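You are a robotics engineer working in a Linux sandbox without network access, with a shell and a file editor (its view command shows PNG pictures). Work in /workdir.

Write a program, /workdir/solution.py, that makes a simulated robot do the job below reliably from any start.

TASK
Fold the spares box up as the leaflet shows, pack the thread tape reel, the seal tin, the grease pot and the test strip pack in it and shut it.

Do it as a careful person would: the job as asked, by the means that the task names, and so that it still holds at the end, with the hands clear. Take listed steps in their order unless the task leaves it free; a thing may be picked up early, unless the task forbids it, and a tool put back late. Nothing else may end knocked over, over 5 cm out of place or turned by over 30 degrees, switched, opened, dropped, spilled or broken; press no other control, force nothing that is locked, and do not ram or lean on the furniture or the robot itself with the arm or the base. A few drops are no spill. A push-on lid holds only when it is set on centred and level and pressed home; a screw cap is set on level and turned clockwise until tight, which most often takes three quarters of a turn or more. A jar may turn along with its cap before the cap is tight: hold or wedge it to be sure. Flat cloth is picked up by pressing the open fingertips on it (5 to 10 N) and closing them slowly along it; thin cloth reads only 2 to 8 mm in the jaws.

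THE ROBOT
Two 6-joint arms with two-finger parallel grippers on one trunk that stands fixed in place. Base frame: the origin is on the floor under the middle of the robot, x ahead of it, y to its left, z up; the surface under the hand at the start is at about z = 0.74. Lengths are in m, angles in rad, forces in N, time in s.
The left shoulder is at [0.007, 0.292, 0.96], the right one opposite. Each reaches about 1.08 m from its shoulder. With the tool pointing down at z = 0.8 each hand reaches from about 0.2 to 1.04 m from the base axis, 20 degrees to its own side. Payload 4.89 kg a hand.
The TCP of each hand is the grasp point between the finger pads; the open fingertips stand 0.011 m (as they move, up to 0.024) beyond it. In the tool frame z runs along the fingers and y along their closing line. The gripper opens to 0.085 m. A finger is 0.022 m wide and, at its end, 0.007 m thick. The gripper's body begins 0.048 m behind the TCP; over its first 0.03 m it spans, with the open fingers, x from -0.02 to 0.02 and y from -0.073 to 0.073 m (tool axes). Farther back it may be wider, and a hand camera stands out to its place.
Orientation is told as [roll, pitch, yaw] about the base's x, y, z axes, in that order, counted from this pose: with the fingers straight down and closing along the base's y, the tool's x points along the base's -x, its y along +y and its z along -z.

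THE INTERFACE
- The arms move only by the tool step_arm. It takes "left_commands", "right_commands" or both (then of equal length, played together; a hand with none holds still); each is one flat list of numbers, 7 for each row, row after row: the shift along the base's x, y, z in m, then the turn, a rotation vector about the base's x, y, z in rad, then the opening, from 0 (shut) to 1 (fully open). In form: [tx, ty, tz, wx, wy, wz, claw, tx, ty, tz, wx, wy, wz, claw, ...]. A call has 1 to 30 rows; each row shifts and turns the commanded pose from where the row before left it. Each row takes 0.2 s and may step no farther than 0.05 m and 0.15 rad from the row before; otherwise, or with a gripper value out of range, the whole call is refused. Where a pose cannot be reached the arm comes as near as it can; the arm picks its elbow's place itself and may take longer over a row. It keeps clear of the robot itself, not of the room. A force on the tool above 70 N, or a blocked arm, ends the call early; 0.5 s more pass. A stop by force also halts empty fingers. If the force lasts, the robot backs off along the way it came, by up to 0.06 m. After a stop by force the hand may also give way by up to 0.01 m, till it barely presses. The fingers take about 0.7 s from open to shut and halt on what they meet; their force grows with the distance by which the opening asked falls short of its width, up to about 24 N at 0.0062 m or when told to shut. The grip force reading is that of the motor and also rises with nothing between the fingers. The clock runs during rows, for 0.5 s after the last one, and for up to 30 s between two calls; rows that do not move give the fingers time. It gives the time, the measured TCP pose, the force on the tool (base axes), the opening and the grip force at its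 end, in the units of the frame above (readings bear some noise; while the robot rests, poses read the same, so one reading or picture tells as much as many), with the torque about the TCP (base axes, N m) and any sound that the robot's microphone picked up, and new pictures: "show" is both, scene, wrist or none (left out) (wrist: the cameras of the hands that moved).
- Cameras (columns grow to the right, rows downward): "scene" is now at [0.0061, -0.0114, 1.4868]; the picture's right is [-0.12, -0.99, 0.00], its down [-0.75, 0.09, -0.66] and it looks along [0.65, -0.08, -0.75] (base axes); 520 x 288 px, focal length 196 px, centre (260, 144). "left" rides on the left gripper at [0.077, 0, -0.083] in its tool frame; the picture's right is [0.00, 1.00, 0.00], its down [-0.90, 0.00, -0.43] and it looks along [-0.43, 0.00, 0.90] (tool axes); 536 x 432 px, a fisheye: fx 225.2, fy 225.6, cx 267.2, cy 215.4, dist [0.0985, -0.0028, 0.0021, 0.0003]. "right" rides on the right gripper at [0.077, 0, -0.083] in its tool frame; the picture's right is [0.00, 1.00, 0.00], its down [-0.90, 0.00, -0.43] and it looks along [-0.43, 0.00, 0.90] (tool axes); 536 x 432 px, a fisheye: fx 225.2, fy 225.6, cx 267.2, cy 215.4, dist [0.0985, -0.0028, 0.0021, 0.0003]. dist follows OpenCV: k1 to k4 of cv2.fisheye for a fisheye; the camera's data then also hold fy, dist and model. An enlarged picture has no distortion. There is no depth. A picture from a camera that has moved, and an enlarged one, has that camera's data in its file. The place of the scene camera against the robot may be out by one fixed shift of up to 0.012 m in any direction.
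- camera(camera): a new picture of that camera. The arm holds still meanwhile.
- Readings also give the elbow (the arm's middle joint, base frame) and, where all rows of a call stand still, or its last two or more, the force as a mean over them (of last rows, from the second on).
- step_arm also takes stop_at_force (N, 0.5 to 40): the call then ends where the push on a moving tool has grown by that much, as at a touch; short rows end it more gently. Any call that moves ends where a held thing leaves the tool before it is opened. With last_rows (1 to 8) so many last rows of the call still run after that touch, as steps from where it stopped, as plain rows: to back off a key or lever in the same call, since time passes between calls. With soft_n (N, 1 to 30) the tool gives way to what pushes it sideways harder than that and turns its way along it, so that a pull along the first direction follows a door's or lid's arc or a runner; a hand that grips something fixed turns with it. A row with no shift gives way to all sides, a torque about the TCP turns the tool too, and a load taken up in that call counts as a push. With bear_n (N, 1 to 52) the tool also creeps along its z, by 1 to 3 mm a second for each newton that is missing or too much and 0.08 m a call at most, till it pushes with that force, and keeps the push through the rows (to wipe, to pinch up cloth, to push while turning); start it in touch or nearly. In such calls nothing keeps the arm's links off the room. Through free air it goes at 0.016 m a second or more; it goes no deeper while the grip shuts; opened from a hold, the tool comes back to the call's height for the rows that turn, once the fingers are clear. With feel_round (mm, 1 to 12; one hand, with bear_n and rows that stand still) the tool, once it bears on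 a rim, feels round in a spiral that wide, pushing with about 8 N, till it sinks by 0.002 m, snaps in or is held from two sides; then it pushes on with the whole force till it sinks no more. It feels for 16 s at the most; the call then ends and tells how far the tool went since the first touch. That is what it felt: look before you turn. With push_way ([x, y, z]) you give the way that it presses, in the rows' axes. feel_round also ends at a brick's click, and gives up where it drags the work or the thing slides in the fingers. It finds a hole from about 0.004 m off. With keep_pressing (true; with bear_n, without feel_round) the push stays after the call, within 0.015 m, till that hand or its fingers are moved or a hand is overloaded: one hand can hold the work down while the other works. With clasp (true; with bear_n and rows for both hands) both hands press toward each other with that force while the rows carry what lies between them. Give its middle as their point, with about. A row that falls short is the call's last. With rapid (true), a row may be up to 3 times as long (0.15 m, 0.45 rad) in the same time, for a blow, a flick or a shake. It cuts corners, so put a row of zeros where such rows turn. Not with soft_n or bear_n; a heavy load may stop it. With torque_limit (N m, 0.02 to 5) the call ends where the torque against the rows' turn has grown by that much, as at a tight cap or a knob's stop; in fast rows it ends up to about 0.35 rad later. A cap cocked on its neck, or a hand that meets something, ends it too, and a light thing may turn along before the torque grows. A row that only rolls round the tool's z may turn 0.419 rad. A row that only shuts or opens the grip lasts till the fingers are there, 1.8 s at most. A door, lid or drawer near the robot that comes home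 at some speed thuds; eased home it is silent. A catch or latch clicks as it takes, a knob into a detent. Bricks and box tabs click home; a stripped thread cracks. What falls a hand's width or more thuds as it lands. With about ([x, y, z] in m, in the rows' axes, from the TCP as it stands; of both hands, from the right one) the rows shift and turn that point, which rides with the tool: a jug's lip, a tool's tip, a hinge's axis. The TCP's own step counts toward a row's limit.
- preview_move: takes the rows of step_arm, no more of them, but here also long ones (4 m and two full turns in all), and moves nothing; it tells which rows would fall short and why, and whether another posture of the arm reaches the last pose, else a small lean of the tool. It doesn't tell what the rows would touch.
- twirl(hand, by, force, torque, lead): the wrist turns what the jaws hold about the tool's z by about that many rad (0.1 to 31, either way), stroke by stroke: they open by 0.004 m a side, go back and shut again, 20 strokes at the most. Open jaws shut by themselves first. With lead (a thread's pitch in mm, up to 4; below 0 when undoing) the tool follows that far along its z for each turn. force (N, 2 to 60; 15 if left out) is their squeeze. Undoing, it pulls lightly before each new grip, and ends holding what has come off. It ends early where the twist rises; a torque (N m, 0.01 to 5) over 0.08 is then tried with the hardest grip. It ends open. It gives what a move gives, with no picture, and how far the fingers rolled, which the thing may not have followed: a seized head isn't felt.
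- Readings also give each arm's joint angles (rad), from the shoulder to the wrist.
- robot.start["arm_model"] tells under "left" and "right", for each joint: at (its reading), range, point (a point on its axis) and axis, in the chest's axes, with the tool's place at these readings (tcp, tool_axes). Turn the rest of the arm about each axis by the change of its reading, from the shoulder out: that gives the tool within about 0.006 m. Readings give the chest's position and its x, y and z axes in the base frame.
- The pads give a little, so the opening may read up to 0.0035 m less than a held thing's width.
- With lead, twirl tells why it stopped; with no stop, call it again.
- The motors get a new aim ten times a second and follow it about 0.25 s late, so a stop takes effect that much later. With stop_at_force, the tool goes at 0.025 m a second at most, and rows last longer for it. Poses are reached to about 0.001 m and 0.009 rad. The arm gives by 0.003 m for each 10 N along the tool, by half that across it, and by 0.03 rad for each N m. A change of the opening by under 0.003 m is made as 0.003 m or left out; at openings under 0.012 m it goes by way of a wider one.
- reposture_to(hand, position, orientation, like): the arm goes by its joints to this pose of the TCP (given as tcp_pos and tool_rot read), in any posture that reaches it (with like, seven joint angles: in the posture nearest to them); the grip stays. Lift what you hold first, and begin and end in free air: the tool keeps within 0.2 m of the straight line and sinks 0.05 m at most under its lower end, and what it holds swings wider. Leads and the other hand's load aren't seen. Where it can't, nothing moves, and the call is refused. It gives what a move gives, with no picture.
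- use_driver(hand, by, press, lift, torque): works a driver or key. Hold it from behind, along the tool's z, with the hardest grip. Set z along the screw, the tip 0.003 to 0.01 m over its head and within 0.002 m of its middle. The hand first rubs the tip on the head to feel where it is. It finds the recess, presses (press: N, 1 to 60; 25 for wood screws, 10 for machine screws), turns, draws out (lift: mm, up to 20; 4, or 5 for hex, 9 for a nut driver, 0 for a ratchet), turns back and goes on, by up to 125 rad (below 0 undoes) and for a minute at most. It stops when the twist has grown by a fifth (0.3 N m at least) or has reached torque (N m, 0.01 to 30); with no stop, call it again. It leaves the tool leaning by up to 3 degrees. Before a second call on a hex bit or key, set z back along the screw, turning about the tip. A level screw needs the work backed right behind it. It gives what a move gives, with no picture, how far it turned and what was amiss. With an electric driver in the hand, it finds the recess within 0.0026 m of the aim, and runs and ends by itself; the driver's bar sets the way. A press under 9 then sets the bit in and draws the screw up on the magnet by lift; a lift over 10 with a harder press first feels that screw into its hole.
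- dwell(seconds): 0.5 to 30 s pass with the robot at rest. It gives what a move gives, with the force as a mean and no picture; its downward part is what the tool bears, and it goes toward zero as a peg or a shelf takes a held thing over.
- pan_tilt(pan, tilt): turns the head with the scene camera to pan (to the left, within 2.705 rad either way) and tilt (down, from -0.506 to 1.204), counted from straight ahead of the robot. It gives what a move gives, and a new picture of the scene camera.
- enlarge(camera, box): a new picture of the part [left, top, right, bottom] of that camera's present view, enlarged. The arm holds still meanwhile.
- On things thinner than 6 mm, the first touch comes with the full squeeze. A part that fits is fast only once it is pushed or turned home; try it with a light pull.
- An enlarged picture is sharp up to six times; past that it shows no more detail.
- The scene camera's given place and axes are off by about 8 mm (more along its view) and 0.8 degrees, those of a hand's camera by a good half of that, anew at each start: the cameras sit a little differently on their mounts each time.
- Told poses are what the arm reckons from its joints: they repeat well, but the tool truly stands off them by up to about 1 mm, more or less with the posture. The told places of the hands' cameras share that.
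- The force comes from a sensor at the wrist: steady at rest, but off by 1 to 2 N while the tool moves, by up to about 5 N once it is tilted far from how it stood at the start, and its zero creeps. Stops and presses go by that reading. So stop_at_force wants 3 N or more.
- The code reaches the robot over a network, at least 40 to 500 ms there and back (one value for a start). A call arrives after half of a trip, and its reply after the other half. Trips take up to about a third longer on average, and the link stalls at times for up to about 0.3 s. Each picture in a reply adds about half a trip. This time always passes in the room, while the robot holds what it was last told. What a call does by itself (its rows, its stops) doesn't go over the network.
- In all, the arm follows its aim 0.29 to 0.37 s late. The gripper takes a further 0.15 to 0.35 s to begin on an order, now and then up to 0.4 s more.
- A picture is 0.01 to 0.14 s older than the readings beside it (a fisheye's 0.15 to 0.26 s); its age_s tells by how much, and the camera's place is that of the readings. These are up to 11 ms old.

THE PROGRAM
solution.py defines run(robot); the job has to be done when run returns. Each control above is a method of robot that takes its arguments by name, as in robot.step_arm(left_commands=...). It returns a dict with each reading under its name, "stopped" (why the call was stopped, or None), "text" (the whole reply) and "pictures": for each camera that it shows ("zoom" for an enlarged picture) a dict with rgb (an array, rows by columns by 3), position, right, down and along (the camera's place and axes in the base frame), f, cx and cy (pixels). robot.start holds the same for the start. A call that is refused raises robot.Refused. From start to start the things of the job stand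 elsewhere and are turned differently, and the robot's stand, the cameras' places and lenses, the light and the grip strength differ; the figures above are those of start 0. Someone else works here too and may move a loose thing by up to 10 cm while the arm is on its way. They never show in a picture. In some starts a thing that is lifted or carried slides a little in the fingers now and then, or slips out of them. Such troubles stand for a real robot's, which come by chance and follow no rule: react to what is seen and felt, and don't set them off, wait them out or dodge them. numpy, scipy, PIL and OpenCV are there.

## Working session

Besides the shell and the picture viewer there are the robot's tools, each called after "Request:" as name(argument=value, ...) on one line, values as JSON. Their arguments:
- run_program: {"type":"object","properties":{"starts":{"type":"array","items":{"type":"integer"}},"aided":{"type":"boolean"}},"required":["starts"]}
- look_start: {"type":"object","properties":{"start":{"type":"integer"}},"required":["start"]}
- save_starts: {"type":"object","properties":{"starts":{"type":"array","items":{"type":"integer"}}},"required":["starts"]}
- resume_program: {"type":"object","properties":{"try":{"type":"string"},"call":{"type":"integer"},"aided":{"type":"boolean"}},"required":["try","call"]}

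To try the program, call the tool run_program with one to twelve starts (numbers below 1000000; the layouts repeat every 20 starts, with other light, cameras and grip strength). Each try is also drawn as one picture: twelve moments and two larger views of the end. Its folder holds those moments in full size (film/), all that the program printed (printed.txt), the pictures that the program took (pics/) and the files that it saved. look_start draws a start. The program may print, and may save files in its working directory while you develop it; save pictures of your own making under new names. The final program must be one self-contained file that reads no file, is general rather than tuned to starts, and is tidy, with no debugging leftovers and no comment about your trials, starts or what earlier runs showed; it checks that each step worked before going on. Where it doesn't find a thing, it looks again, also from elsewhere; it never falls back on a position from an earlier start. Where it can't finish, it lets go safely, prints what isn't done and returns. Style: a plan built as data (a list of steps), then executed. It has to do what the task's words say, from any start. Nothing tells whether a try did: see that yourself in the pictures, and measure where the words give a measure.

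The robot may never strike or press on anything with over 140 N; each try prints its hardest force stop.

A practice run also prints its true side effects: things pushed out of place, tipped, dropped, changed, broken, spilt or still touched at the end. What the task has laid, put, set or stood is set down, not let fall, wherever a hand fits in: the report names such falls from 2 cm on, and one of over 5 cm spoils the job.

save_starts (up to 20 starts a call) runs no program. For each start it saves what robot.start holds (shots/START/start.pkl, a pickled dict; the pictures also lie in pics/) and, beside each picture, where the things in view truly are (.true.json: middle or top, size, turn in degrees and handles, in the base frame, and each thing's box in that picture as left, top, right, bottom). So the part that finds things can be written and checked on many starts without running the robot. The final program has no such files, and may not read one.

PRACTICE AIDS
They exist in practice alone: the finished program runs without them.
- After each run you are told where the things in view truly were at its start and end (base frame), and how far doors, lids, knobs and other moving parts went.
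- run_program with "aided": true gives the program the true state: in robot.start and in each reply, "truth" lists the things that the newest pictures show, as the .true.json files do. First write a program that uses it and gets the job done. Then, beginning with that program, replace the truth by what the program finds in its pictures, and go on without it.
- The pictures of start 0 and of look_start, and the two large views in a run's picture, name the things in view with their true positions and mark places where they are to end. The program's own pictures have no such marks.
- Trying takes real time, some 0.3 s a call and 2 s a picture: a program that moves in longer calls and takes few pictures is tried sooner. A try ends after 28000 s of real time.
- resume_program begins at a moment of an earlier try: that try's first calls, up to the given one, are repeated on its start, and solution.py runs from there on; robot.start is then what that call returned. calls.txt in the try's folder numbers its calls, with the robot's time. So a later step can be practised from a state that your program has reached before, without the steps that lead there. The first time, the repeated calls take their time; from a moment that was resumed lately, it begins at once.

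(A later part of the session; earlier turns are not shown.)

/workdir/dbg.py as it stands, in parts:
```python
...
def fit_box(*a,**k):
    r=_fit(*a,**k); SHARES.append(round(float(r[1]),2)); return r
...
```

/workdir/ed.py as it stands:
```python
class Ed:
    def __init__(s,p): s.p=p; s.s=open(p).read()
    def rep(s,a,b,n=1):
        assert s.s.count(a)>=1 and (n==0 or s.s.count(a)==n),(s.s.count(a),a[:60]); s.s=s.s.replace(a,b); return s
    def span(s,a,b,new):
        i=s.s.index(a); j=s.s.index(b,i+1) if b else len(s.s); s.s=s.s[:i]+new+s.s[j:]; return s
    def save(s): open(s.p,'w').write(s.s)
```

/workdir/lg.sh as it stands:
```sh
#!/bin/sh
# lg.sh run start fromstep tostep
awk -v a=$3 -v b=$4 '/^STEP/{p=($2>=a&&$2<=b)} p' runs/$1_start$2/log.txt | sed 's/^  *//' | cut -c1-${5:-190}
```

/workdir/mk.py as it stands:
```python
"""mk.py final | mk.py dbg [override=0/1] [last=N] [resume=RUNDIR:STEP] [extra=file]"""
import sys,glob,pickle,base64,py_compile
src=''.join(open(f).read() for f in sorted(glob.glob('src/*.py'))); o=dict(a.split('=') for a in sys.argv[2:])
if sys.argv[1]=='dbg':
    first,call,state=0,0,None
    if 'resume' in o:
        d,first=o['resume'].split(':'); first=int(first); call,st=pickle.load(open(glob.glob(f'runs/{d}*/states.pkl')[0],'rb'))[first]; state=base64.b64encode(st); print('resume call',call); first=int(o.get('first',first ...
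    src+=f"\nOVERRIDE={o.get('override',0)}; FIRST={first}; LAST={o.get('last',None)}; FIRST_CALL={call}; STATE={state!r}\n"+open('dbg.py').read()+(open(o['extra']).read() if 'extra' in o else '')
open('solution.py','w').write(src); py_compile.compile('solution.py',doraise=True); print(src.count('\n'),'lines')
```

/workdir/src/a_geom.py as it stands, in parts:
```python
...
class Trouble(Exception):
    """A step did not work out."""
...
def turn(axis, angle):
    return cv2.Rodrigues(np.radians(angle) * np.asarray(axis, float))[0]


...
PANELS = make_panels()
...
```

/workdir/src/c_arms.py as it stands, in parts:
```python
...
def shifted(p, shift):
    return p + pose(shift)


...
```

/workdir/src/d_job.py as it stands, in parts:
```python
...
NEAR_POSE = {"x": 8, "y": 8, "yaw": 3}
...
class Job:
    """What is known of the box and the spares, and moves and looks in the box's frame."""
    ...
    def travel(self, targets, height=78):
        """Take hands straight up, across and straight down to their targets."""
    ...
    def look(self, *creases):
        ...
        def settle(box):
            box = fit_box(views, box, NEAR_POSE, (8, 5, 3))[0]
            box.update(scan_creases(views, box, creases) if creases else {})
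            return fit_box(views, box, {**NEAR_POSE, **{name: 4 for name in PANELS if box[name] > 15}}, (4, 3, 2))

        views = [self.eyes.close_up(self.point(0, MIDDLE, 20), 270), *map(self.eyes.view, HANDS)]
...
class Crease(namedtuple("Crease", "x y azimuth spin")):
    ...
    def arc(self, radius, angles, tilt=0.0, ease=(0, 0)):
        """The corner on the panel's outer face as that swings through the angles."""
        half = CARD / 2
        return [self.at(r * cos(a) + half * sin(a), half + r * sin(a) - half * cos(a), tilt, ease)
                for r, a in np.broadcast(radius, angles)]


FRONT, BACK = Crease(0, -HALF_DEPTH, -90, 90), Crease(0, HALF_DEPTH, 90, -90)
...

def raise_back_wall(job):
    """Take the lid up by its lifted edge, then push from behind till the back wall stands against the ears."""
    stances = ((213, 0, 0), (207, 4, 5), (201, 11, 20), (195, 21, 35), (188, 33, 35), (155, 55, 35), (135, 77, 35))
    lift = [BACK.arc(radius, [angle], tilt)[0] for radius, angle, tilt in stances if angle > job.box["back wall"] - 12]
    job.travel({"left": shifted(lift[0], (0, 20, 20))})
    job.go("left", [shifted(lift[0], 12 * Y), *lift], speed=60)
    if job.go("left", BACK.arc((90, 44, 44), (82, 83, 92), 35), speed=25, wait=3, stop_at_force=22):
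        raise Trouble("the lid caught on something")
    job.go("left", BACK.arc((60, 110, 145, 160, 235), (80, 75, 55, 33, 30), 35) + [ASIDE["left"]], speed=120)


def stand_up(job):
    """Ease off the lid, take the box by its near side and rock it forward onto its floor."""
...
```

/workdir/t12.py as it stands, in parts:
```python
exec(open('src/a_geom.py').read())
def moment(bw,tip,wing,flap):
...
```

Request:
run_program(starts=[405,402,413,417], aided=true)

```text
start 405: the program ran to its end; ended at 485 s after 330 calls; force stops 0; side effects: none; picture: runs/060_start405/film.png
truly, at the start (base frame, m): spares box middle [0.708, -0.026, 0.741], turned -81.0 degrees; thread tape reel middle [0.746, -0.47, 0.752], turned 5.0 degrees; spares box inside top [0.709, -0.026, 0.743], turned -81.0 degrees; seal tin middle [0.841, -0.462, 0.753], turned 5.0 degrees; grease pot middle [0.737, -0.371, 0.753], turned 5.0 degrees; test strip pack middle [0.831, -0.357, 0.752], turned 5.0 degrees; spares box left front ear middle [0.595, 0.062, 0.741], turned to -0.0 degrees (shut 90.0, open 0.0); spares box left side middle [0.691, 0.077, 0.741], turned to -0.0 degrees (shut 90.0, open 0.0); spares box front wall middle [0.614, -0.042, 0.741], turned to -0.0 degrees (shut 90.0, open 0.0); spares box wall top middle [0.587, -0.046, 0.741], turned to -0.0 degrees (shut 90.0, open 0.0); spares box inner wall middle [0.561, -0.05, 0.741], turned to 0.0 degrees (shut 90.0, open 0.0); spares box left back ear middle [0.784, 0.092, 0.741], turned to 0.0 degrees (shut 90.0, open 0.0); spares box back wall middle [0.802, -0.011, 0.741], turned to -0.0 degrees (shut 90.0, open 0.0); spares box right front ear middle [0.628, -0.146, 0.741], turned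 to -0.0 degrees (shut 90.0, open 0.0); spares box right side middle [0.724, -0.13, 0.741], turned to -0.0 degrees (shut 90.0, open 0.0); spares box right back ear middle [0.818, -0.115, 0.741], turned to 0.0 degrees (shut 90.0, open 0.0)
truly, at the end (base frame, m): spares box middle [0.678, -0.008, 0.741], turned 2.0 degrees; thread tape reel middle [0.746, -0.47, 0.752], turned 5.0 degrees; spares box inside top [0.678, -0.006, 0.743], turned 2.0 degrees; seal tin middle [0.841, -0.462, 0.753], turned 5.0 degrees; grease pot middle [0.737, -0.371, 0.753], turned 5.0 degrees; test strip pack middle [0.831, -0.357, 0.752], turned 5.0 degrees; spares box wall top middle [0.68, -0.076, 0.788], turned to 93.2 degrees (shut 90.0, open 0.0); spares box front wall middle [0.68, -0.08, 0.765], turned to 89.4 degrees (shut 90.0, open 0.0); spares box lid flap middle [0.674, 0.125, 0.899], turned to -3.0 degrees (shut 90.0, open 0.0); spares box inner wall middle [0.68, -0.073, 0.765], turned to 85.9 degrees (shut 90.0, open 0.0); spares box lid middle [0.674, 0.116, 0.814], turned to 77.6 degrees (shut 90.0, open 0.0); spares box left lid wing middle [0.579, 0.114, 0.817], turned to -0.4 degrees (shut 90.0, open 0.0); spares box right lid wing middle [0.769, 0.12, 0.817], turned to -0.4 degrees (shut 90.0, open 0.0); spares box right side middle [0.759, -0.006, 0.765], turned to 89.7 degrees (shut 90.0, open 0.0); spares box left side middle [0.596, -0.01, 0.765], turned to 89.7 degrees (shut 90.0, open 0.0); goods tray middle [0.79, -0.396, 0.745], turned 5.0 degrees
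truly, parts that move: spares box left front ear turns from 90 (shut) to 0 (open) degrees: -0 at the start, -24.8 to 143.5 on the way, 89.6 at the end; spares box left side turns from 90 (shut) to 0 (open) degrees: -0 at the start, -0 to 145 on the way, 89.7 at the end; spares box front wall turns from 90 (shut) to 0 (open) degrees: -0 at the start, -0.1 to 90.6 on the way, 89.4 at the end; spares box wall top turns from 90 (shut) to 0 (open) degrees: -0 at the start, -0.3 to 95 on the way, 93.2 at the end; spares box inner wall turns from 90 (shut) to 0 (open) degrees: 0 at the start, 0 to 125.2 on the way, 85.9 at the end; spares box left back ear turns from 90 (shut) to 0 (open) degrees: 0 at the start, -24.7 to 164.1 on the way, 94 at the end; spares box back wall turns from 90 (shut) to 0 (open) degrees: -0 at the start, -0.3 to 11.8 on the way, 7.2 at the end; spares box right front ear turns from 90 (shut) to 0 (open) degrees: -0 at the start, -23 to 137.6 on the way, 89.6 at the end
raise the back wall: the box does not look as it should
raise the back wall: the back wall stands at 6 degrees
raise the back wall: the back wall stands at 12 degrees
raise the back wall: the back wall stands at 15 degrees
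FAILED raise the back wall

start 402: the program crashed; ended at 417 s after 268 calls; force stops 0; side effects: sb box is still touched; sb box lid is still touched; picture: runs/060_start402/film.png
truly, at the start (base frame, m): spares box middle [0.604, -0.03, 0.741], turned -102.0 degrees; thread tape reel middle [0.752, -0.375, 0.752], turned 89.0 degrees; spares box inside top [0.605, -0.031, 0.743], turned -102.0 degrees; seal tin middle [0.754, -0.28, 0.753], turned 89.0 degrees; grease pot middle [0.652, -0.373, 0.753], turned 89.0 degrees; test strip pack middle [0.649, -0.278, 0.752], turned 89.0 degrees; goods tray middle [0.683, -0.324, 0.745], turned 89.0 degrees; spares box front wall middle [0.511, -0.01, 0.741], turned to -0.0 degrees (shut 90.0, open 0.0); spares box wall top middle [0.484, -0.005, 0.741], turned to -0.0 degrees (shut 90.0, open 0.0); spares box inner wall middle [0.458, 0.001, 0.741], turned to 0.0 degrees (shut 90.0, open 0.0); spares box left side middle [0.626, 0.072, 0.741], turned to -0.0 degrees (shut 90.0, open 0.0); spares box left front ear middle [0.53, 0.093, 0.741], turned to -0.0 degrees (shut 90.0, open 0.0); spares box right side middle [0.582, -0.133, 0.741], turned to -0.0 degrees (shut 90.0, open 0.0); spares box right front ear middle [0.487, -0.113, 0.741], turned to -0.0 degrees (shut 90.0, open 0.0); spares box back wall middle [0.697, -0.05, 0.741], turned to -0.0 degrees (shut 90.0, open 0.0); spares box left back ear middle [0.718, 0.052, 0.741], turned to 0.0 degrees (shut 90.0, open 0.0)
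truly, at the end (base frame, m): spares box middle [0.616, 0.114, 0.814], turned -3.0 degrees; seal tin middle [0.754, -0.28, 0.753], turned 89.0 degrees; spares box back wall middle [0.62, 0.189, 0.755], turned to 5.0 degrees (shut 90.0, open 0.0); spares box lid middle [0.624, 0.274, 0.741], turned to 35.1 degrees (shut 90.0, open 0.0); spares box left back ear middle [0.564, 0.184, 0.789], turned to 91.1 degrees (shut 90.0, open 0.0); spares box right back ear middle [0.674, 0.178, 0.79], turned to 93.4 degrees (shut 90.0, open 0.0); spares box left lid wing middle [0.53, 0.282, 0.742], turned to 0.4 degrees (shut 90.0, open 0.0); spares box right lid wing middle [0.719, 0.272, 0.742], turned to 0.4 degrees (shut 90.0, open 0.0); spares box lid flap middle [0.628, 0.358, 0.748], turned to 21.0 degrees (shut 90.0, open 0.0); spares box left side middle [0.535, 0.134, 0.833], turned to 89.8 degrees (shut 90.0, open 0.0); spares box right side middle [0.698, 0.126, 0.833], turned to 89.7 degrees (shut 90.0, open 0.0); spares box inner wall middle [0.614, 0.08, 0.874], turned to 85.6 degrees (shut 90.0, open 0.0); spares box wall top middle [0.615, 0.092, 0.894], turned to 93.5 degrees (shut 90.0, open 0.0); spares box front wall middle [0.614, 0.075, 0.879], turned to 89.4 degrees (shut 90.0, open 0.0); red tea towel middle [0.836, 0.426, 0.762], its own corners [[0.876, 0.408, 0.741], [0.931, 0.339, 0.784], [0.776, 0.401, 0.741], [0.836, 0.543, 0.741]], 21% lying open
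truly, parts that move: spares box front wall turns from 90 (shut) to 0 (open) degrees: -0 at the start, -0.1 to 90.6 on the way, 89.4 at the end; spares box wall top turns from 90 (shut) to 0 (open) degrees: -0 at the start, -0.1 to 95 on the way, 93.5 at the end; spares box inner wall turns from 90 (shut) to 0 (open) degrees: 0 at the start, 0 to 124.4 on the way, 85.6 at the end; spares box left side turns from 90 (shut) to 0 (open) degrees: -0 at the start, -0 to 147.1 on the way, 89.8 at the end; spares box left front ear turns from 90 (shut) to 0 (open) degrees: -0 at the start, -29.3 to 142 on the way, 89.6 at the end; spares box right side turns from 90 (shut) to 0 (open) degrees: -0 at the start, -0 to 142 on the way, 89.7 at the end; spares box right front ear turns from 90 (shut) to 0 (open) degrees: -0 at the start, -16.5 to 139.1 on the way, 89.6 at the end; spares box back wall turns from 90 (shut) to 0 (open) degrees: -0 at the start, -0.8 to 12.2 on the way, 5 at the end
 yaw, rocked = turn(Z, box["yaw"]), turn(X, -box["on lid"] * box["back wall"])
                                               ^^^^^^^^^^^^^^
TypeError: The numpy boolean negative, the `-` operator, is not supported, use the `~` operator or the logical_not function instead.

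During handling of the above exception, another exception occurred:

Traceback (most recent call last):
  File "solution.py", line 1307, in run
    if not carry_out(job,step): print('FAILED',step.title); return
           ~~~~~~~~~^^^^^^^^^^
  File "solution.py", line 1296, in carry_out
    log(f'STEP {i} {step.title} #{rb.n} t{rb.t:.0f}'); SHARES.clear(); WATCH[:]=('back wall','lid','flap')*(step.action in(shut,raise_back_wall,stand_up))+('front wall','wall top','inner wall')*(step.action in(raise_front_wall,bend_top_over)); ok=_carry(job,step)
                                                                                                                                                                                                                                                       ~~~~~~^^^^^^^^^^
  File "solution.py", line 1218, in carry_out
    job.hold(step.hold)
    ~~~~~~~~^^^^^^^^^^^
  File "solution.py", line 609, in hold
    self.look()
    ~~~~~~~~~^^
  File "solution.py", line 1278, in look
    compare(job,f'look{SHARES}'); t=truth(job); LOOKS.append(dict(n=n,before=before,creases=c,truth=t)); pickle.dump(LOOKS,open('looks.pkl','wb'))
    ~~~~~~~^^^^^^^^^^^^^^^^^^^^^
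  File "solution.py", line 1266, in compare
    t,b=truth(job),job.box
        ~~~~~^^^^^
  File "solution.py", line 1264, in truth
    b=T['spares box']; d=panel_frames({**job.box,'x':0,'y':0})['floor'][1]; return {'x':b['centre'][0]*1000-d[0],'y':b['centre'][1]*1000-d[1],'yaw':b['yaw'],'floor':0,**{n:T[tname(n)]['now'] if job.arms.robot.seen.get(tname(n),-9)>job.arms.robot.n-4 else job.box[n]+1e-7 for n in SH}}
                         ~~~~~~~~~~~~^^^^^^^^^^^^^^^^^^^^^^^^^
  File "solution.py", line 124, in panel_frames
    yaw, rocked = turn(Z, box["yaw"]), turn(X, -box["on lid"] * box["back wall"])
                                               ^^^^^^^^^^^^^^
TypeError: The numpy boolean negative, the `-` operator, is not supported, use the `~` operator or the logical_not function instead.

start 413: the program crashed; ended at 479 s after 271 calls; force stops 0; side effects: sb box lid is still touched; picture: runs/060_start413/film.png
truly, at the start (base frame, m): spares box middle [0.657, -0.073, 0.741], turned -43.0 degrees; thread tape reel middle [0.704, -0.326, 0.752], turned -134.0 degrees; spares box inside top [0.659, -0.071, 0.743], turned -43.0 degrees; seal tin middle [0.638, -0.394, 0.753], turned -134.0 degrees; grease pot middle [0.776, -0.396, 0.753], turned -134.0 degrees; test strip pack middle [0.713, -0.467, 0.752], turned -134.0 degrees; spares box left side middle [0.58, -0.002, 0.741], turned to 0.0 degrees (shut 90.0, open 0.0); spares box left front ear middle [0.514, -0.074, 0.741], turned to -0.0 degrees (shut 90.0, open 0.0); spares box left back ear middle [0.644, 0.068, 0.741], turned to 0.0 degrees (shut 90.0, open 0.0); spares box front wall middle [0.593, -0.143, 0.741], turned to -0.0 degrees (shut 90.0, open 0.0); spares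 box back wall middle [0.722, -0.003, 0.741], turned to -0.0 degrees (shut 90.0, open 0.0); spares box wall top middle [0.575, -0.163, 0.741], turned to -0.0 degrees (shut 90.0, open 0.0); spares box inner wall middle [0.557, -0.182, 0.741], turned to 0.0 degrees (shut 90.0, open 0.0); spares box left lid wing middle [0.715, 0.13, 0.741], turned to 0.0 degrees (shut 90.0, open 0.0); spares box lid middle [0.783, 0.064, 0.741], turned to 0.0 degrees (shut 90.0, open 0.0); spares box right side middle [0.735, -0.144, 0.741], turned to -0.0 degrees (shut 90.0, open 0.0)
truly, at the end (base frame, m): spares box middle [0.667, 0.042, 0.792], turned -1.0 degrees; spares box lid middle [0.671, 0.21, 0.741], turned to 3.9 degrees (shut 90.0, open 0.0); spares box back wall middle [0.669, 0.12, 0.743], turned to 37.3 degrees (shut 90.0, open 0.0); spares box left back ear middle [0.613, 0.11, 0.765], turned to 90.8 degrees (shut 90.0, open 0.0); spares box right back ear middle [0.723, 0.107, 0.765], turned to 92.6 degrees (shut 90.0, open 0.0); spares box left lid wing middle [0.576, 0.215, 0.742], turned to 0.2 degrees (shut 90.0, open 0.0); spares box right lid wing middle [0.765, 0.211, 0.742], turned to 0.2 degrees (shut 90.0, open 0.0); spares box lid flap middle [0.672, 0.294, 0.749], turned to 24.1 degrees (shut 90.0, open 0.0); spares box left side middle [0.586, 0.06, 0.81], turned to 89.7 degrees (shut 90.0, open 0.0); spares box right side middle [0.749, 0.056, 0.81], turned to 89.7 degrees (shut 90.0, open 0.0); spares box wall top middle [0.666, 0.022, 0.872], turned to 92.9 degrees (shut 90.0, open 0.0); spares box inner wall middle [0.666, 0.009, 0.852], turned to 86.3 degrees (shut 90.0, open 0.0); spares box front wall middle [0.666, 0.004, 0.857], turned to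 89.4 degrees (shut 90.0, open 0.0); red tea towel middle [0.936, 0.426, 0.762], its own corners [[0.976, 0.408, 0.741], [1.031, 0.339, 0.784], [0.876, 0.401, 0.741], [0.936, 0.543, 0.741]], 21% lying open
truly, parts that move: spares box left side turns from 90 (shut) to 0 (open) degrees: 0 at the start, 0 to 146.5 on the way, 89.7 at the end; spares box left front ear turns from 90 (shut) to 0 (open) degrees: -0 at the start, -27.9 to 142.7 on the way, 89.6 at the end; spares box left back ear turns from 90 (shut) to 0 (open) degrees: 0 at the start, -27.9 to 159.1 on the way, 90.8 at the end; spares box front wall turns from 90 (shut) to 0 (open) degrees: -0 at the start, -0.1 to 90.6 on the way, 89.4 at the end; spares box back wall turns from 90 (shut) to 0 (open) degrees: -0 at the start, -0.3 to 90.3 on the way, 37.3 at the end; spares box wall top turns from 90 (shut) to 0 (open) degrees: -0 at the start, -0 to 93.8 on the way, 92.9 at the end; spares box inner wall turns from 90 (shut) to 0 (open) degrees: 0 at the start, 0 to 123.7 on the way, 86.3 at the end; spares box left lid wing turns from 90 (shut) to 0 (open) degrees: 0 at the start, 0 to 0.2 on the way, 0.2 at the end
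 yaw, rocked = turn(Z, box["yaw"]), turn(X, -box["on lid"] * box["back wall"])
                                               ^^^^^^^^^^^^^^
TypeError: The numpy boolean negative, the `-` operator, is not supported, use the `~` operator or the logical_not function instead.

During handling of the above exception, another exception occurred:

Traceback (most recent call last):
  File "solution.py", line 1307, in run
    if not carry_out(job,step): print('FAILED',step.title); return
           ~~~~~~~~~^^^^^^^^^^
  File "solution.py", line 1296, in carry_out
    log(f'STEP {i} {step.title} #{rb.n} t{rb.t:.0f}'); SHARES.clear(); WATCH[:]=('back wall','lid','flap')*(step.action in(shut,raise_back_wall,stand_up))+('front wall','wall top','inner wall')*(step.action in(raise_front_wall,bend_top_over)); ok=_carry(job,step)
                                                                                                                                                                                                                                                       ~~~~~~^^^^^^^^^^
  File "solution.py", line 1218, in carry_out
    job.hold(step.hold)
    ~~~~~~~~^^^^^^^^^^^
  File "solution.py", line 609, in hold
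    self.look()
    ~~~~~~~~~^^
  File "solution.py", line 1278, in look
    compare(job,f'look{SHARES}'); t=truth(job); LOOKS.append(dict(n=n,before=before,creases=c,truth=t)); pickle.dump(LOOKS,open('looks.pkl','wb'))
    ~~~~~~~^^^^^^^^^^^^^^^^^^^^^
  File "solution.py", line 1266, in compare
    t,b=truth(job),job.box
        ~~~~~^^^^^
  File "solution.py", line 1264, in truth
    b=T['spares box']; d=panel_frames({**job.box,'x':0,'y':0})['floor'][1]; return {'x':b['centre'][0]*1000-d[0],'y':b['centre'][1]*1000-d[1],'yaw':b['yaw'],'floor':0,**{n:T[tname(n)]['now'] if job.arms.robot.seen.get(tname(n),-9)>job.arms.robot.n-4 else job.box[n]+1e-7 for n in SH}}
                         ~~~~~~~~~~~~^^^^^^^^^^^^^^^^^^^^^^^^^
  File "solution.py", line 124, in panel_frames
    yaw, rocked = turn(Z, box["yaw"]), turn(X, -box["on lid"] * box["back wall"])
                                               ^^^^^^^^^^^^^^
TypeError: The numpy boolean negative, the `-` operator, is not supported, use the `~` operator or the logical_not function instead.

start 417: the program crashed; ended at 332 s after 227 calls; force stops 0; side effects: sb box lid is still touched; picture: runs/060_start417/film.png
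truly, at the start (base frame, m): spares box middle [0.785, -0.015, 0.741], turned 41.0 degrees; thread tape reel middle [0.715, -0.282, 0.752], turned -135.0 degrees; spares box inside top [0.783, -0.013, 0.743], turned 41.0 degrees; seal tin middle [0.648, -0.349, 0.753], turned -135.0 degrees; grease pot middle [0.786, -0.352, 0.753], turned -135.0 degrees; test strip pack middle [0.722, -0.423, 0.752], turned -135.0 degrees; spares box left lid wing middle [0.59, 0.067, 0.741], turned to 0.0 degrees (shut 90.0, open 0.0); spares box lid middle [0.664, 0.126, 0.741], turned to 0.0 degrees (shut 90.0, open 0.0); spares box left back ear middle [0.643, -0.011, 0.741], turned to 0.0 degrees (shut 90.0, open 0.0); spares box lid flap middle [0.608, 0.191, 0.741], turned to 0.0 degrees (shut 90.0, open 0.0); spares box back wall middle [0.723, 0.058, 0.741], turned to -0.0 degrees (shut 90.0, open 0.0); spares box right lid wing middle [0.734, 0.19, 0.741], turned to 0.0 degrees (shut 90.0, open 0.0); spares box left side middle [0.705, -0.083, 0.741], turned to -0.0 degrees (shut 90.0, open 0.0); spares box right back ear middle [0.803, 0.126, 0.741], turned to 0.0 degrees (shut 90.0, open 0.0); spares box right side middle [0.864, 0.054, 0.741], turned to -0.0 degrees (shut 90.0, open 0.0); spares box left front ear middle [0.768, -0.157, 0.741], turned to -0.0 degrees (shut 90.0, open 0.0)
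truly, at the end (base frame, m): spares box middle [0.686, 0.046, 0.793], turned 5.0 degrees; spares box back wall middle [0.679, 0.123, 0.743], turned to 36.1 degrees (shut 90.0, open 0.0); spares box lid middle [0.67, 0.212, 0.741], turned to 5.0 degrees (shut 90.0, open 0.0); spares box left back ear middle [0.624, 0.107, 0.766], turned to 90.7 degrees (shut 90.0, open 0.0); spares box right back ear middle [0.735, 0.117, 0.766], turned to 92.4 degrees (shut 90.0, open 0.0); spares box left lid wing middle [0.576, 0.207, 0.742], turned to 0.2 degrees (shut 90.0, open 0.0); spares box right lid wing middle [0.764, 0.224, 0.742], turned to 0.2 degrees (shut 90.0, open 0.0); spares box lid flap middle [0.663, 0.296, 0.749], turned to 21.8 degrees (shut 90.0, open 0.0); spares box left side middle [0.603, 0.054, 0.811], turned to 89.5 degrees (shut 90.0, open 0.0); spares box right side middle [0.765, 0.069, 0.811], turned to 89.5 degrees (shut 90.0, open 0.0); spares box inner wall middle [0.689, 0.013, 0.853], turned to 88.1 degrees (shut 90.0, open 0.0); spares box wall top middle [0.687, 0.025, 0.873], turned to 91.1 degrees (shut 90.0, open 0.0); spares box front wall middle [0.689, 0.007, 0.858], turned to 89.4 degrees (shut 90.0, open 0.0); red tea towel middle [0.936, 0.526, 0.762], its own corners [[0.976, 0.508, 0.741], [1.031, 0.439, 0.784], [0.876, 0.501, 0.741], [0.936, 0.643, 0.741]], 21% lying open
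truly, parts that move: spares box left lid wing turns from 90 (shut) to 0 (open) degrees: 0 at the start, 0 to 0.2 on the way, 0.2 at the end; spares box lid turns from 90 (shut) to 0 (open) degrees: 0 at the start, 0 to 25.1 on the way, 5 at the end; spares box left back ear turns from 90 (shut) to 0 (open) degrees: 0 at the start, -26.3 to 159.5 on the way, 90.7 at the end; spares box lid flap turns from 90 (shut) to 0 (open) degrees: 0 at the start, 0 to 46.6 on the way, 21.8 at the end; spares box back wall turns from 90 (shut) to 0 (open) degrees: -0 at the start, -0.7 to 89.4 on the way, 36.1 at the end; spares box right lid wing turns from 90 (shut) to 0 (open) degrees: 0 at the start, 0 to 0.2 on the way, 0.2 at the end; spares box left side turns from 90 (shut) to 0 (open) degrees: -0 at the start, -0 to 145.6 on the way, 89.5 at the end; spares box right back ear turns from 90 (shut) to 0 (open) degrees: 0 at the start, -13.8 to 162.4 on the way, 92.4 at the end
 yaw, rocked = turn(Z, box["yaw"]), turn(X, -box["on lid"] * box["back wall"])
                                               ^^^^^^^^^^^^^^
TypeError: The numpy boolean negative, the `-` operator, is not supported, use the `~` operator or the logical_not function instead.

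During handling of the above exception, another exception occurred:

Traceback (most recent call last):
  File "solution.py", line 1307, in run
    if not carry_out(job,step): print('FAILED',step.title); return
           ~~~~~~~~~^^^^^^^^^^
  File "solution.py", line 1296, in carry_out
    log(f'STEP {i} {step.title} #{rb.n} t{rb.t:.0f}'); SHARES.clear(); WATCH[:]=('back wall','lid','flap')*(step.action in(shut,raise_back_wall,stand_up))+('front wall','wall top','inner wall')*(step.action in(raise_front_wall,bend_top_over)); ok=_carry(job,step)
                                                                                                                                                                                                                                                       ~~~~~~^^^^^^^^^^
  File "solution.py", line 1218, in carry_out
    job.hold(step.hold)
    ~~~~~~~~^^^^^^^^^^^
  File "solution.py", line 609, in hold
    self.look()
    ~~~~~~~~~^^
  File "solution.py", line 1278, in look
    compare(job,f'look{SHARES}'); t=truth(job); LOOKS.append(dict(n=n,before=before,creases=c,truth=t)); pickle.dump(LOOKS,open('looks.pkl','wb'))
    ~~~~~~~^^^^^^^^^^^^^^^^^^^^^
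  File "solution.py", line 1266, in compare
    t,b=truth(job),job.box
        ~~~~~^^^^^
  File "solution.py", line 1264, in truth
    b=T['spares box']; d=panel_frames({**job.box,'x':0,'y':0})['floor'][1]; return {'x':b['centre'][0]*1000-d[0],'y':b['centre'][1]*1000-d[1],'yaw':b['yaw'],'floor':0,**{n:T[tname(n)]['now'] if job.arms.robot.seen.get(tname(n),-9)>job.arms.robot.n-4 else job.box[n]+1e-7 for n in SH}}
                         ~~~~~~~~~~~~^^^^^^^^^^^^^^^^^^^^^^^^^
  File "solution.py", line 124, in panel_frames
    yaw, rocked = turn(Z, box["yaw"]), turn(X, -box["on lid"] * box["back wall"])
                                               ^^^^^^^^^^^^^^
TypeError: The numpy boolean negative, the `-` operator, is not supported, use the `~` operator or the logical_not function instead.
```

```bash
cd /workdir; for s in 405 402 413 417; do echo == $s; ./lg.sh 060 $s 10 11 | grep -E "^#[0-9]* R|^look" | tail -n +3 | sed 's/at .* err/err/; s/o0.0 box[-0-9,]*//'; ./lg.sh 060 $s 14 14 | tail -n +8 | head -5; done
```

```text
== 405
#145 R[-1.0,-107.6,66.9] F[2,-4,1]  FW=57 WT=10 IW=29
look[0.59, 0.63] #149 err 0.5 -1.2 0.4 FW=27
#150 R[-1.4,-129.4,7.2] F[1,-4,3]  FW=31 WT=2 IW=16
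#151 R[-1.5,-116.0,27.1] F[3,-2,-2]  FW=45 WT=2 IW=16
#152 R[-1.4,-84.0,26.7] F[1,-5,1]  FW=87 WT=1 IW=16
look[0.54, 0.63] #156 err 0.6 -1.1 0.4 FW=43
#158 R[-1.8,-127.6,71.0] F[0,-6,5]  FW=25 WT=12 IW=42
look[0.38, 0.68] #165 err -0.7 -1.4 0.1 RS=82 FW=36(41) IW=72(68)
#218 box-0,0 FL=25
#219 box-0,0 LID=78 FL=25
#221 L[-0.1,82.7,41.3] F[-4,9,7] o0.0 box-0,0 BW=12 LID=130 FL=17
#222 box-0,0 LID=125 FL=21
look[0.25, 0.19, 0.07, 0.06, 0.11, 0.04, 0.05, 0.21, 0.08, 0.11] #227 at 681 -10 2 tilt 0/False err 0.4 -0.2 0.4 BW~43 LID=125(0) FL=21
== 402
look[0.62, 0.63] #149 err 0.6 -0.9 -0.9 FW=28
#152 R[-1.4,-83.8,26.6] F[0,-4,-1]  FW=85 WT=1 IW=14
look[0.49, 0.6] #156 err 0.4 -0.7 -0.9 FW=42
#158 R[-0.7,-131.6,68.9] F[-2,-6,5]  FW=25 WT=13 IW=36
look[0.38, 0.61] #165 err 0.6 -0.9 -0.9 LS=84 FW=37 IW=72
#217 box-0,1 FL=20
#218 box-0,1 LID=76 FL=22
#220 L[1.5,83.1,40.7] F[-2,9,6] o0.0 box-0,1 BW=12 LID=130 FL=16
#221 box-0,1 LID=125 FL=20
look[0.26, 0.22, 0.06, 0.08, 0.08, 0.05, 0.07, 0.16, 0.03, 0.02] #226 at 617 87 -3 tilt 0/False err 0.3 -1.1 -0.2 BW~43 LID=125(0)
== 413
#145 R[-0.8,-105.9,67.2] F[1,-4,2]  FW=59 WT=9 IW=27
look[0.66, 0.67] #149 err 0.4 -0.7 -0.4 FW=28
#152 R[-0.2,-83.3,27.0] F[0,-4,2]  FW=87 WT=1 IW=16
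look[0.62, 0.65] #156 err 0.4 -0.8 -0.4 FW=44
#158 R[-1.1,-126.1,71.3] F[-2,-5,7]  FW=26 WT=12 IW=42
#160 R[-1.3,-69.0,44.4] F[1,-1,3]  FW=34 WT=10 IW=124
look[0.41, 0.65] #165 err 0.2 -0.9 -0.5 LS=86 RS=81 FW=38(42) IW=71(67)
#253 box-0,-0 FL=24
#254 box-0,-0 BW=63 LID=21 FL=24
#256 L[2.9,80.7,42.3] F[-1,2,6] o0.0 box-0,-0 BW=90 LID=8
#257 L[3.1,299.7,170.3] F[0,0,-1] o85.1g0 box-1,-0 BW=43
look[0.34, 0.34, 0.05, 0.03, 0.44, 0.35, 0.34] #261 at 668 24 -1 tilt 0/False err 1.4 0.1 -0.2 BW=43
== 417
look[0.62, 0.53] #142 err 0.1 -0.4 -0.7 FW=27(12)
#145 R[-1.5,-84.3,29.1] F[0,-3,2]  FW=87 WT=1 IW=16
look[0.59, 0.62] #149 err -0.1 -0.3 -0.7 FW=43
#151 R[-1.4,-128.0,71.6] F[-2,-4,7]  FW=28 WT=12 IW=36
#153 R[-1.2,-69.9,47.2] F[-3,0,10]  FW=35 WT=10 IW=118
look[0.33, 0.62] #158 err 0.4 -1.0 -0.6 LS=85 RS=81 FW=38(42) IW=68(64)
#209 box-0,0 FL=21
#210 box-0,0 LID=25 FL=22
#212 L[0.9,81.8,42.1] F[0,1,8] o0.0 box-0,0 BW=89 LID=10
#213 box-0,0 BW=42
look[0.34, 0.33, 0.04, 0.11, 0.35, 0.34, 0.32] #217 at 689 28 5 tilt 0/False err 0.5 0.0 0.1 BW=42
```

```bash
cd /workdir && cat > /tmp/edit8.py <<'E'
from ed import Ed
Ed('src/a_geom.py').rep('turn(X, -box["on lid"] * box["back wall"])','turn(X, -box["back wall"] if box["on lid"] else 0)').save()
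e=Ed('src/d_job.py')
e.span('def raise_back_wall','        raise Trouble("the lid caught','''def raise_back_wall(job):
    """Take the lid up by its lifted edge, then push from behind till the back wall stands against the ears.

    The edge only rests on the fingers: a push along the lid would fold it at its own crease.
    """
    stances = ((211, 0, 0), (207, 4, 15), (205, 9, 35), (205, 18, 35), (204, 29, 35), (202, 42, 35))
    lift = [BACK.arc(radius, [angle], tilt)[0] for radius, angle, tilt in stances if angle > min(job.box["back wall"], 40) - 8]
    job.travel({"left": shifted(lift[0], (0, 20, 20))})
    job.go("left", [shifted(lift[0], 14 * Y), *lift], speed=50, wait=1)
    job.go("left", BACK.arc((165, 140, 125), (51, 62, 76), 35), speed=60)
    if job.go("left", BACK.arc((90, 44, 44), (81, 83, 92), 35), speed=25, wait=3, stop_at_force=22):
''')
e.rep('''            return fit_box(views, box, {**NEAR_POSE, **{name: 4 for name in PANELS if box[name] > 15}}, (4, 3, 2))
''','''            loose = [name for name in PANELS if box[name] > 15 or name == "lid" and box["back wall"] > 15]
            return fit_box(views, box, {**NEAR_POSE, **dict.fromkeys(loose, 4)}, (4, 3, 2))
''')
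e.save()
E
PYTHONPATH=. python3 /tmp/edit8.py && cat > x4.py <<'E'
_go=Job.go
def go(job,hand,path,**k):
    if k.get('speed')==50 and hand=='left':
        for p in path[:-1]: _go(job,hand,[p],speed=50)
        path=path[-1:]
    return _go(job,hand,path,**k)
Job.go=go
E
python3 mk.py dbg resume=060_start405:14 last=20 extra=x4.py
```

```text
resume call 207
1320 lines
```

```bash
cd /workdir && ls && wc -l src/* && cat mk.py && cat lg.sh
```

```text
__pycache__
arm.py
clr.py
dbg.py
e1.py
e2.py
e3.py
e4.py
e5.py
e6.py
e7.py
e8.py
e9.py
e_front.py
e_roll1.py
e_roll2.py
e_sides.py
ed.py
ev.py
keep
last.sh
lg.sh
lk.py
mk.py
mk.sh
mock.py
mont.py
ov.py
p1.py
pc.py
pics
runs
shots
show_truth.py
solution.py
src
start0
t1.py
t10.py
t11.py
t12.py
t13.py
t14.py
t2.py
t3.py
t4.py
t5.py
t6.py
t7.py
t8.py
t9.py
tv.py
v
vis.py
x0.py
x1.py
x2.py
x3.py
x4.py
xlib.py
  150 src/a_geom.py
  266 src/b_vision.py
  110 src/c_arms.py
  613 src/d_job.py
  106 src/e_plan.py
 1245 total
"""mk.py final | mk.py dbg [override=0/1] [last=N] [resume=RUNDIR:STEP] [extra=file]"""
import sys,glob,pickle,base64,py_compile
src=''.join(open(f).read() for f in sorted(glob.glob('src/*.py'))); o=dict(a.split('=') for a in sys.argv[2:])
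if sys.argv[1]=='dbg':
    first,call,state=0,0,None
    if 'resume' in o:
        d,first=o['resume'].split(':'); first=int(first); call,st=pickle.load(open(glob.glob(f'runs/{d}*/states.pkl')[0],'rb'))[first]; state=base64.b64encode(st); print('resume call',call); first=int(o.get('first',first))
    src+=f"\nOVERRIDE={o.get('override',0)}; FIRST={first}; LAST={o.get('last',None)}; FIRST_CALL={call}; STATE={state!r}\n"+open('dbg.py').read()+(open(o['extra']).read() if 'extra' in o else '')
open('solution.py','w').write(src); py_compile.compile('solution.py',doraise=True); print(src.count('\n'),'lines')
#!/bin/sh
# lg.sh run start fromstep tostep
awk -v a=$3 -v b=$4 '/^STEP/{p=($2>=a&&$2<=b)} p' runs/$1_start$2/log.txt | sed 's/^  *//' | cut -c1-${5:-190}
```

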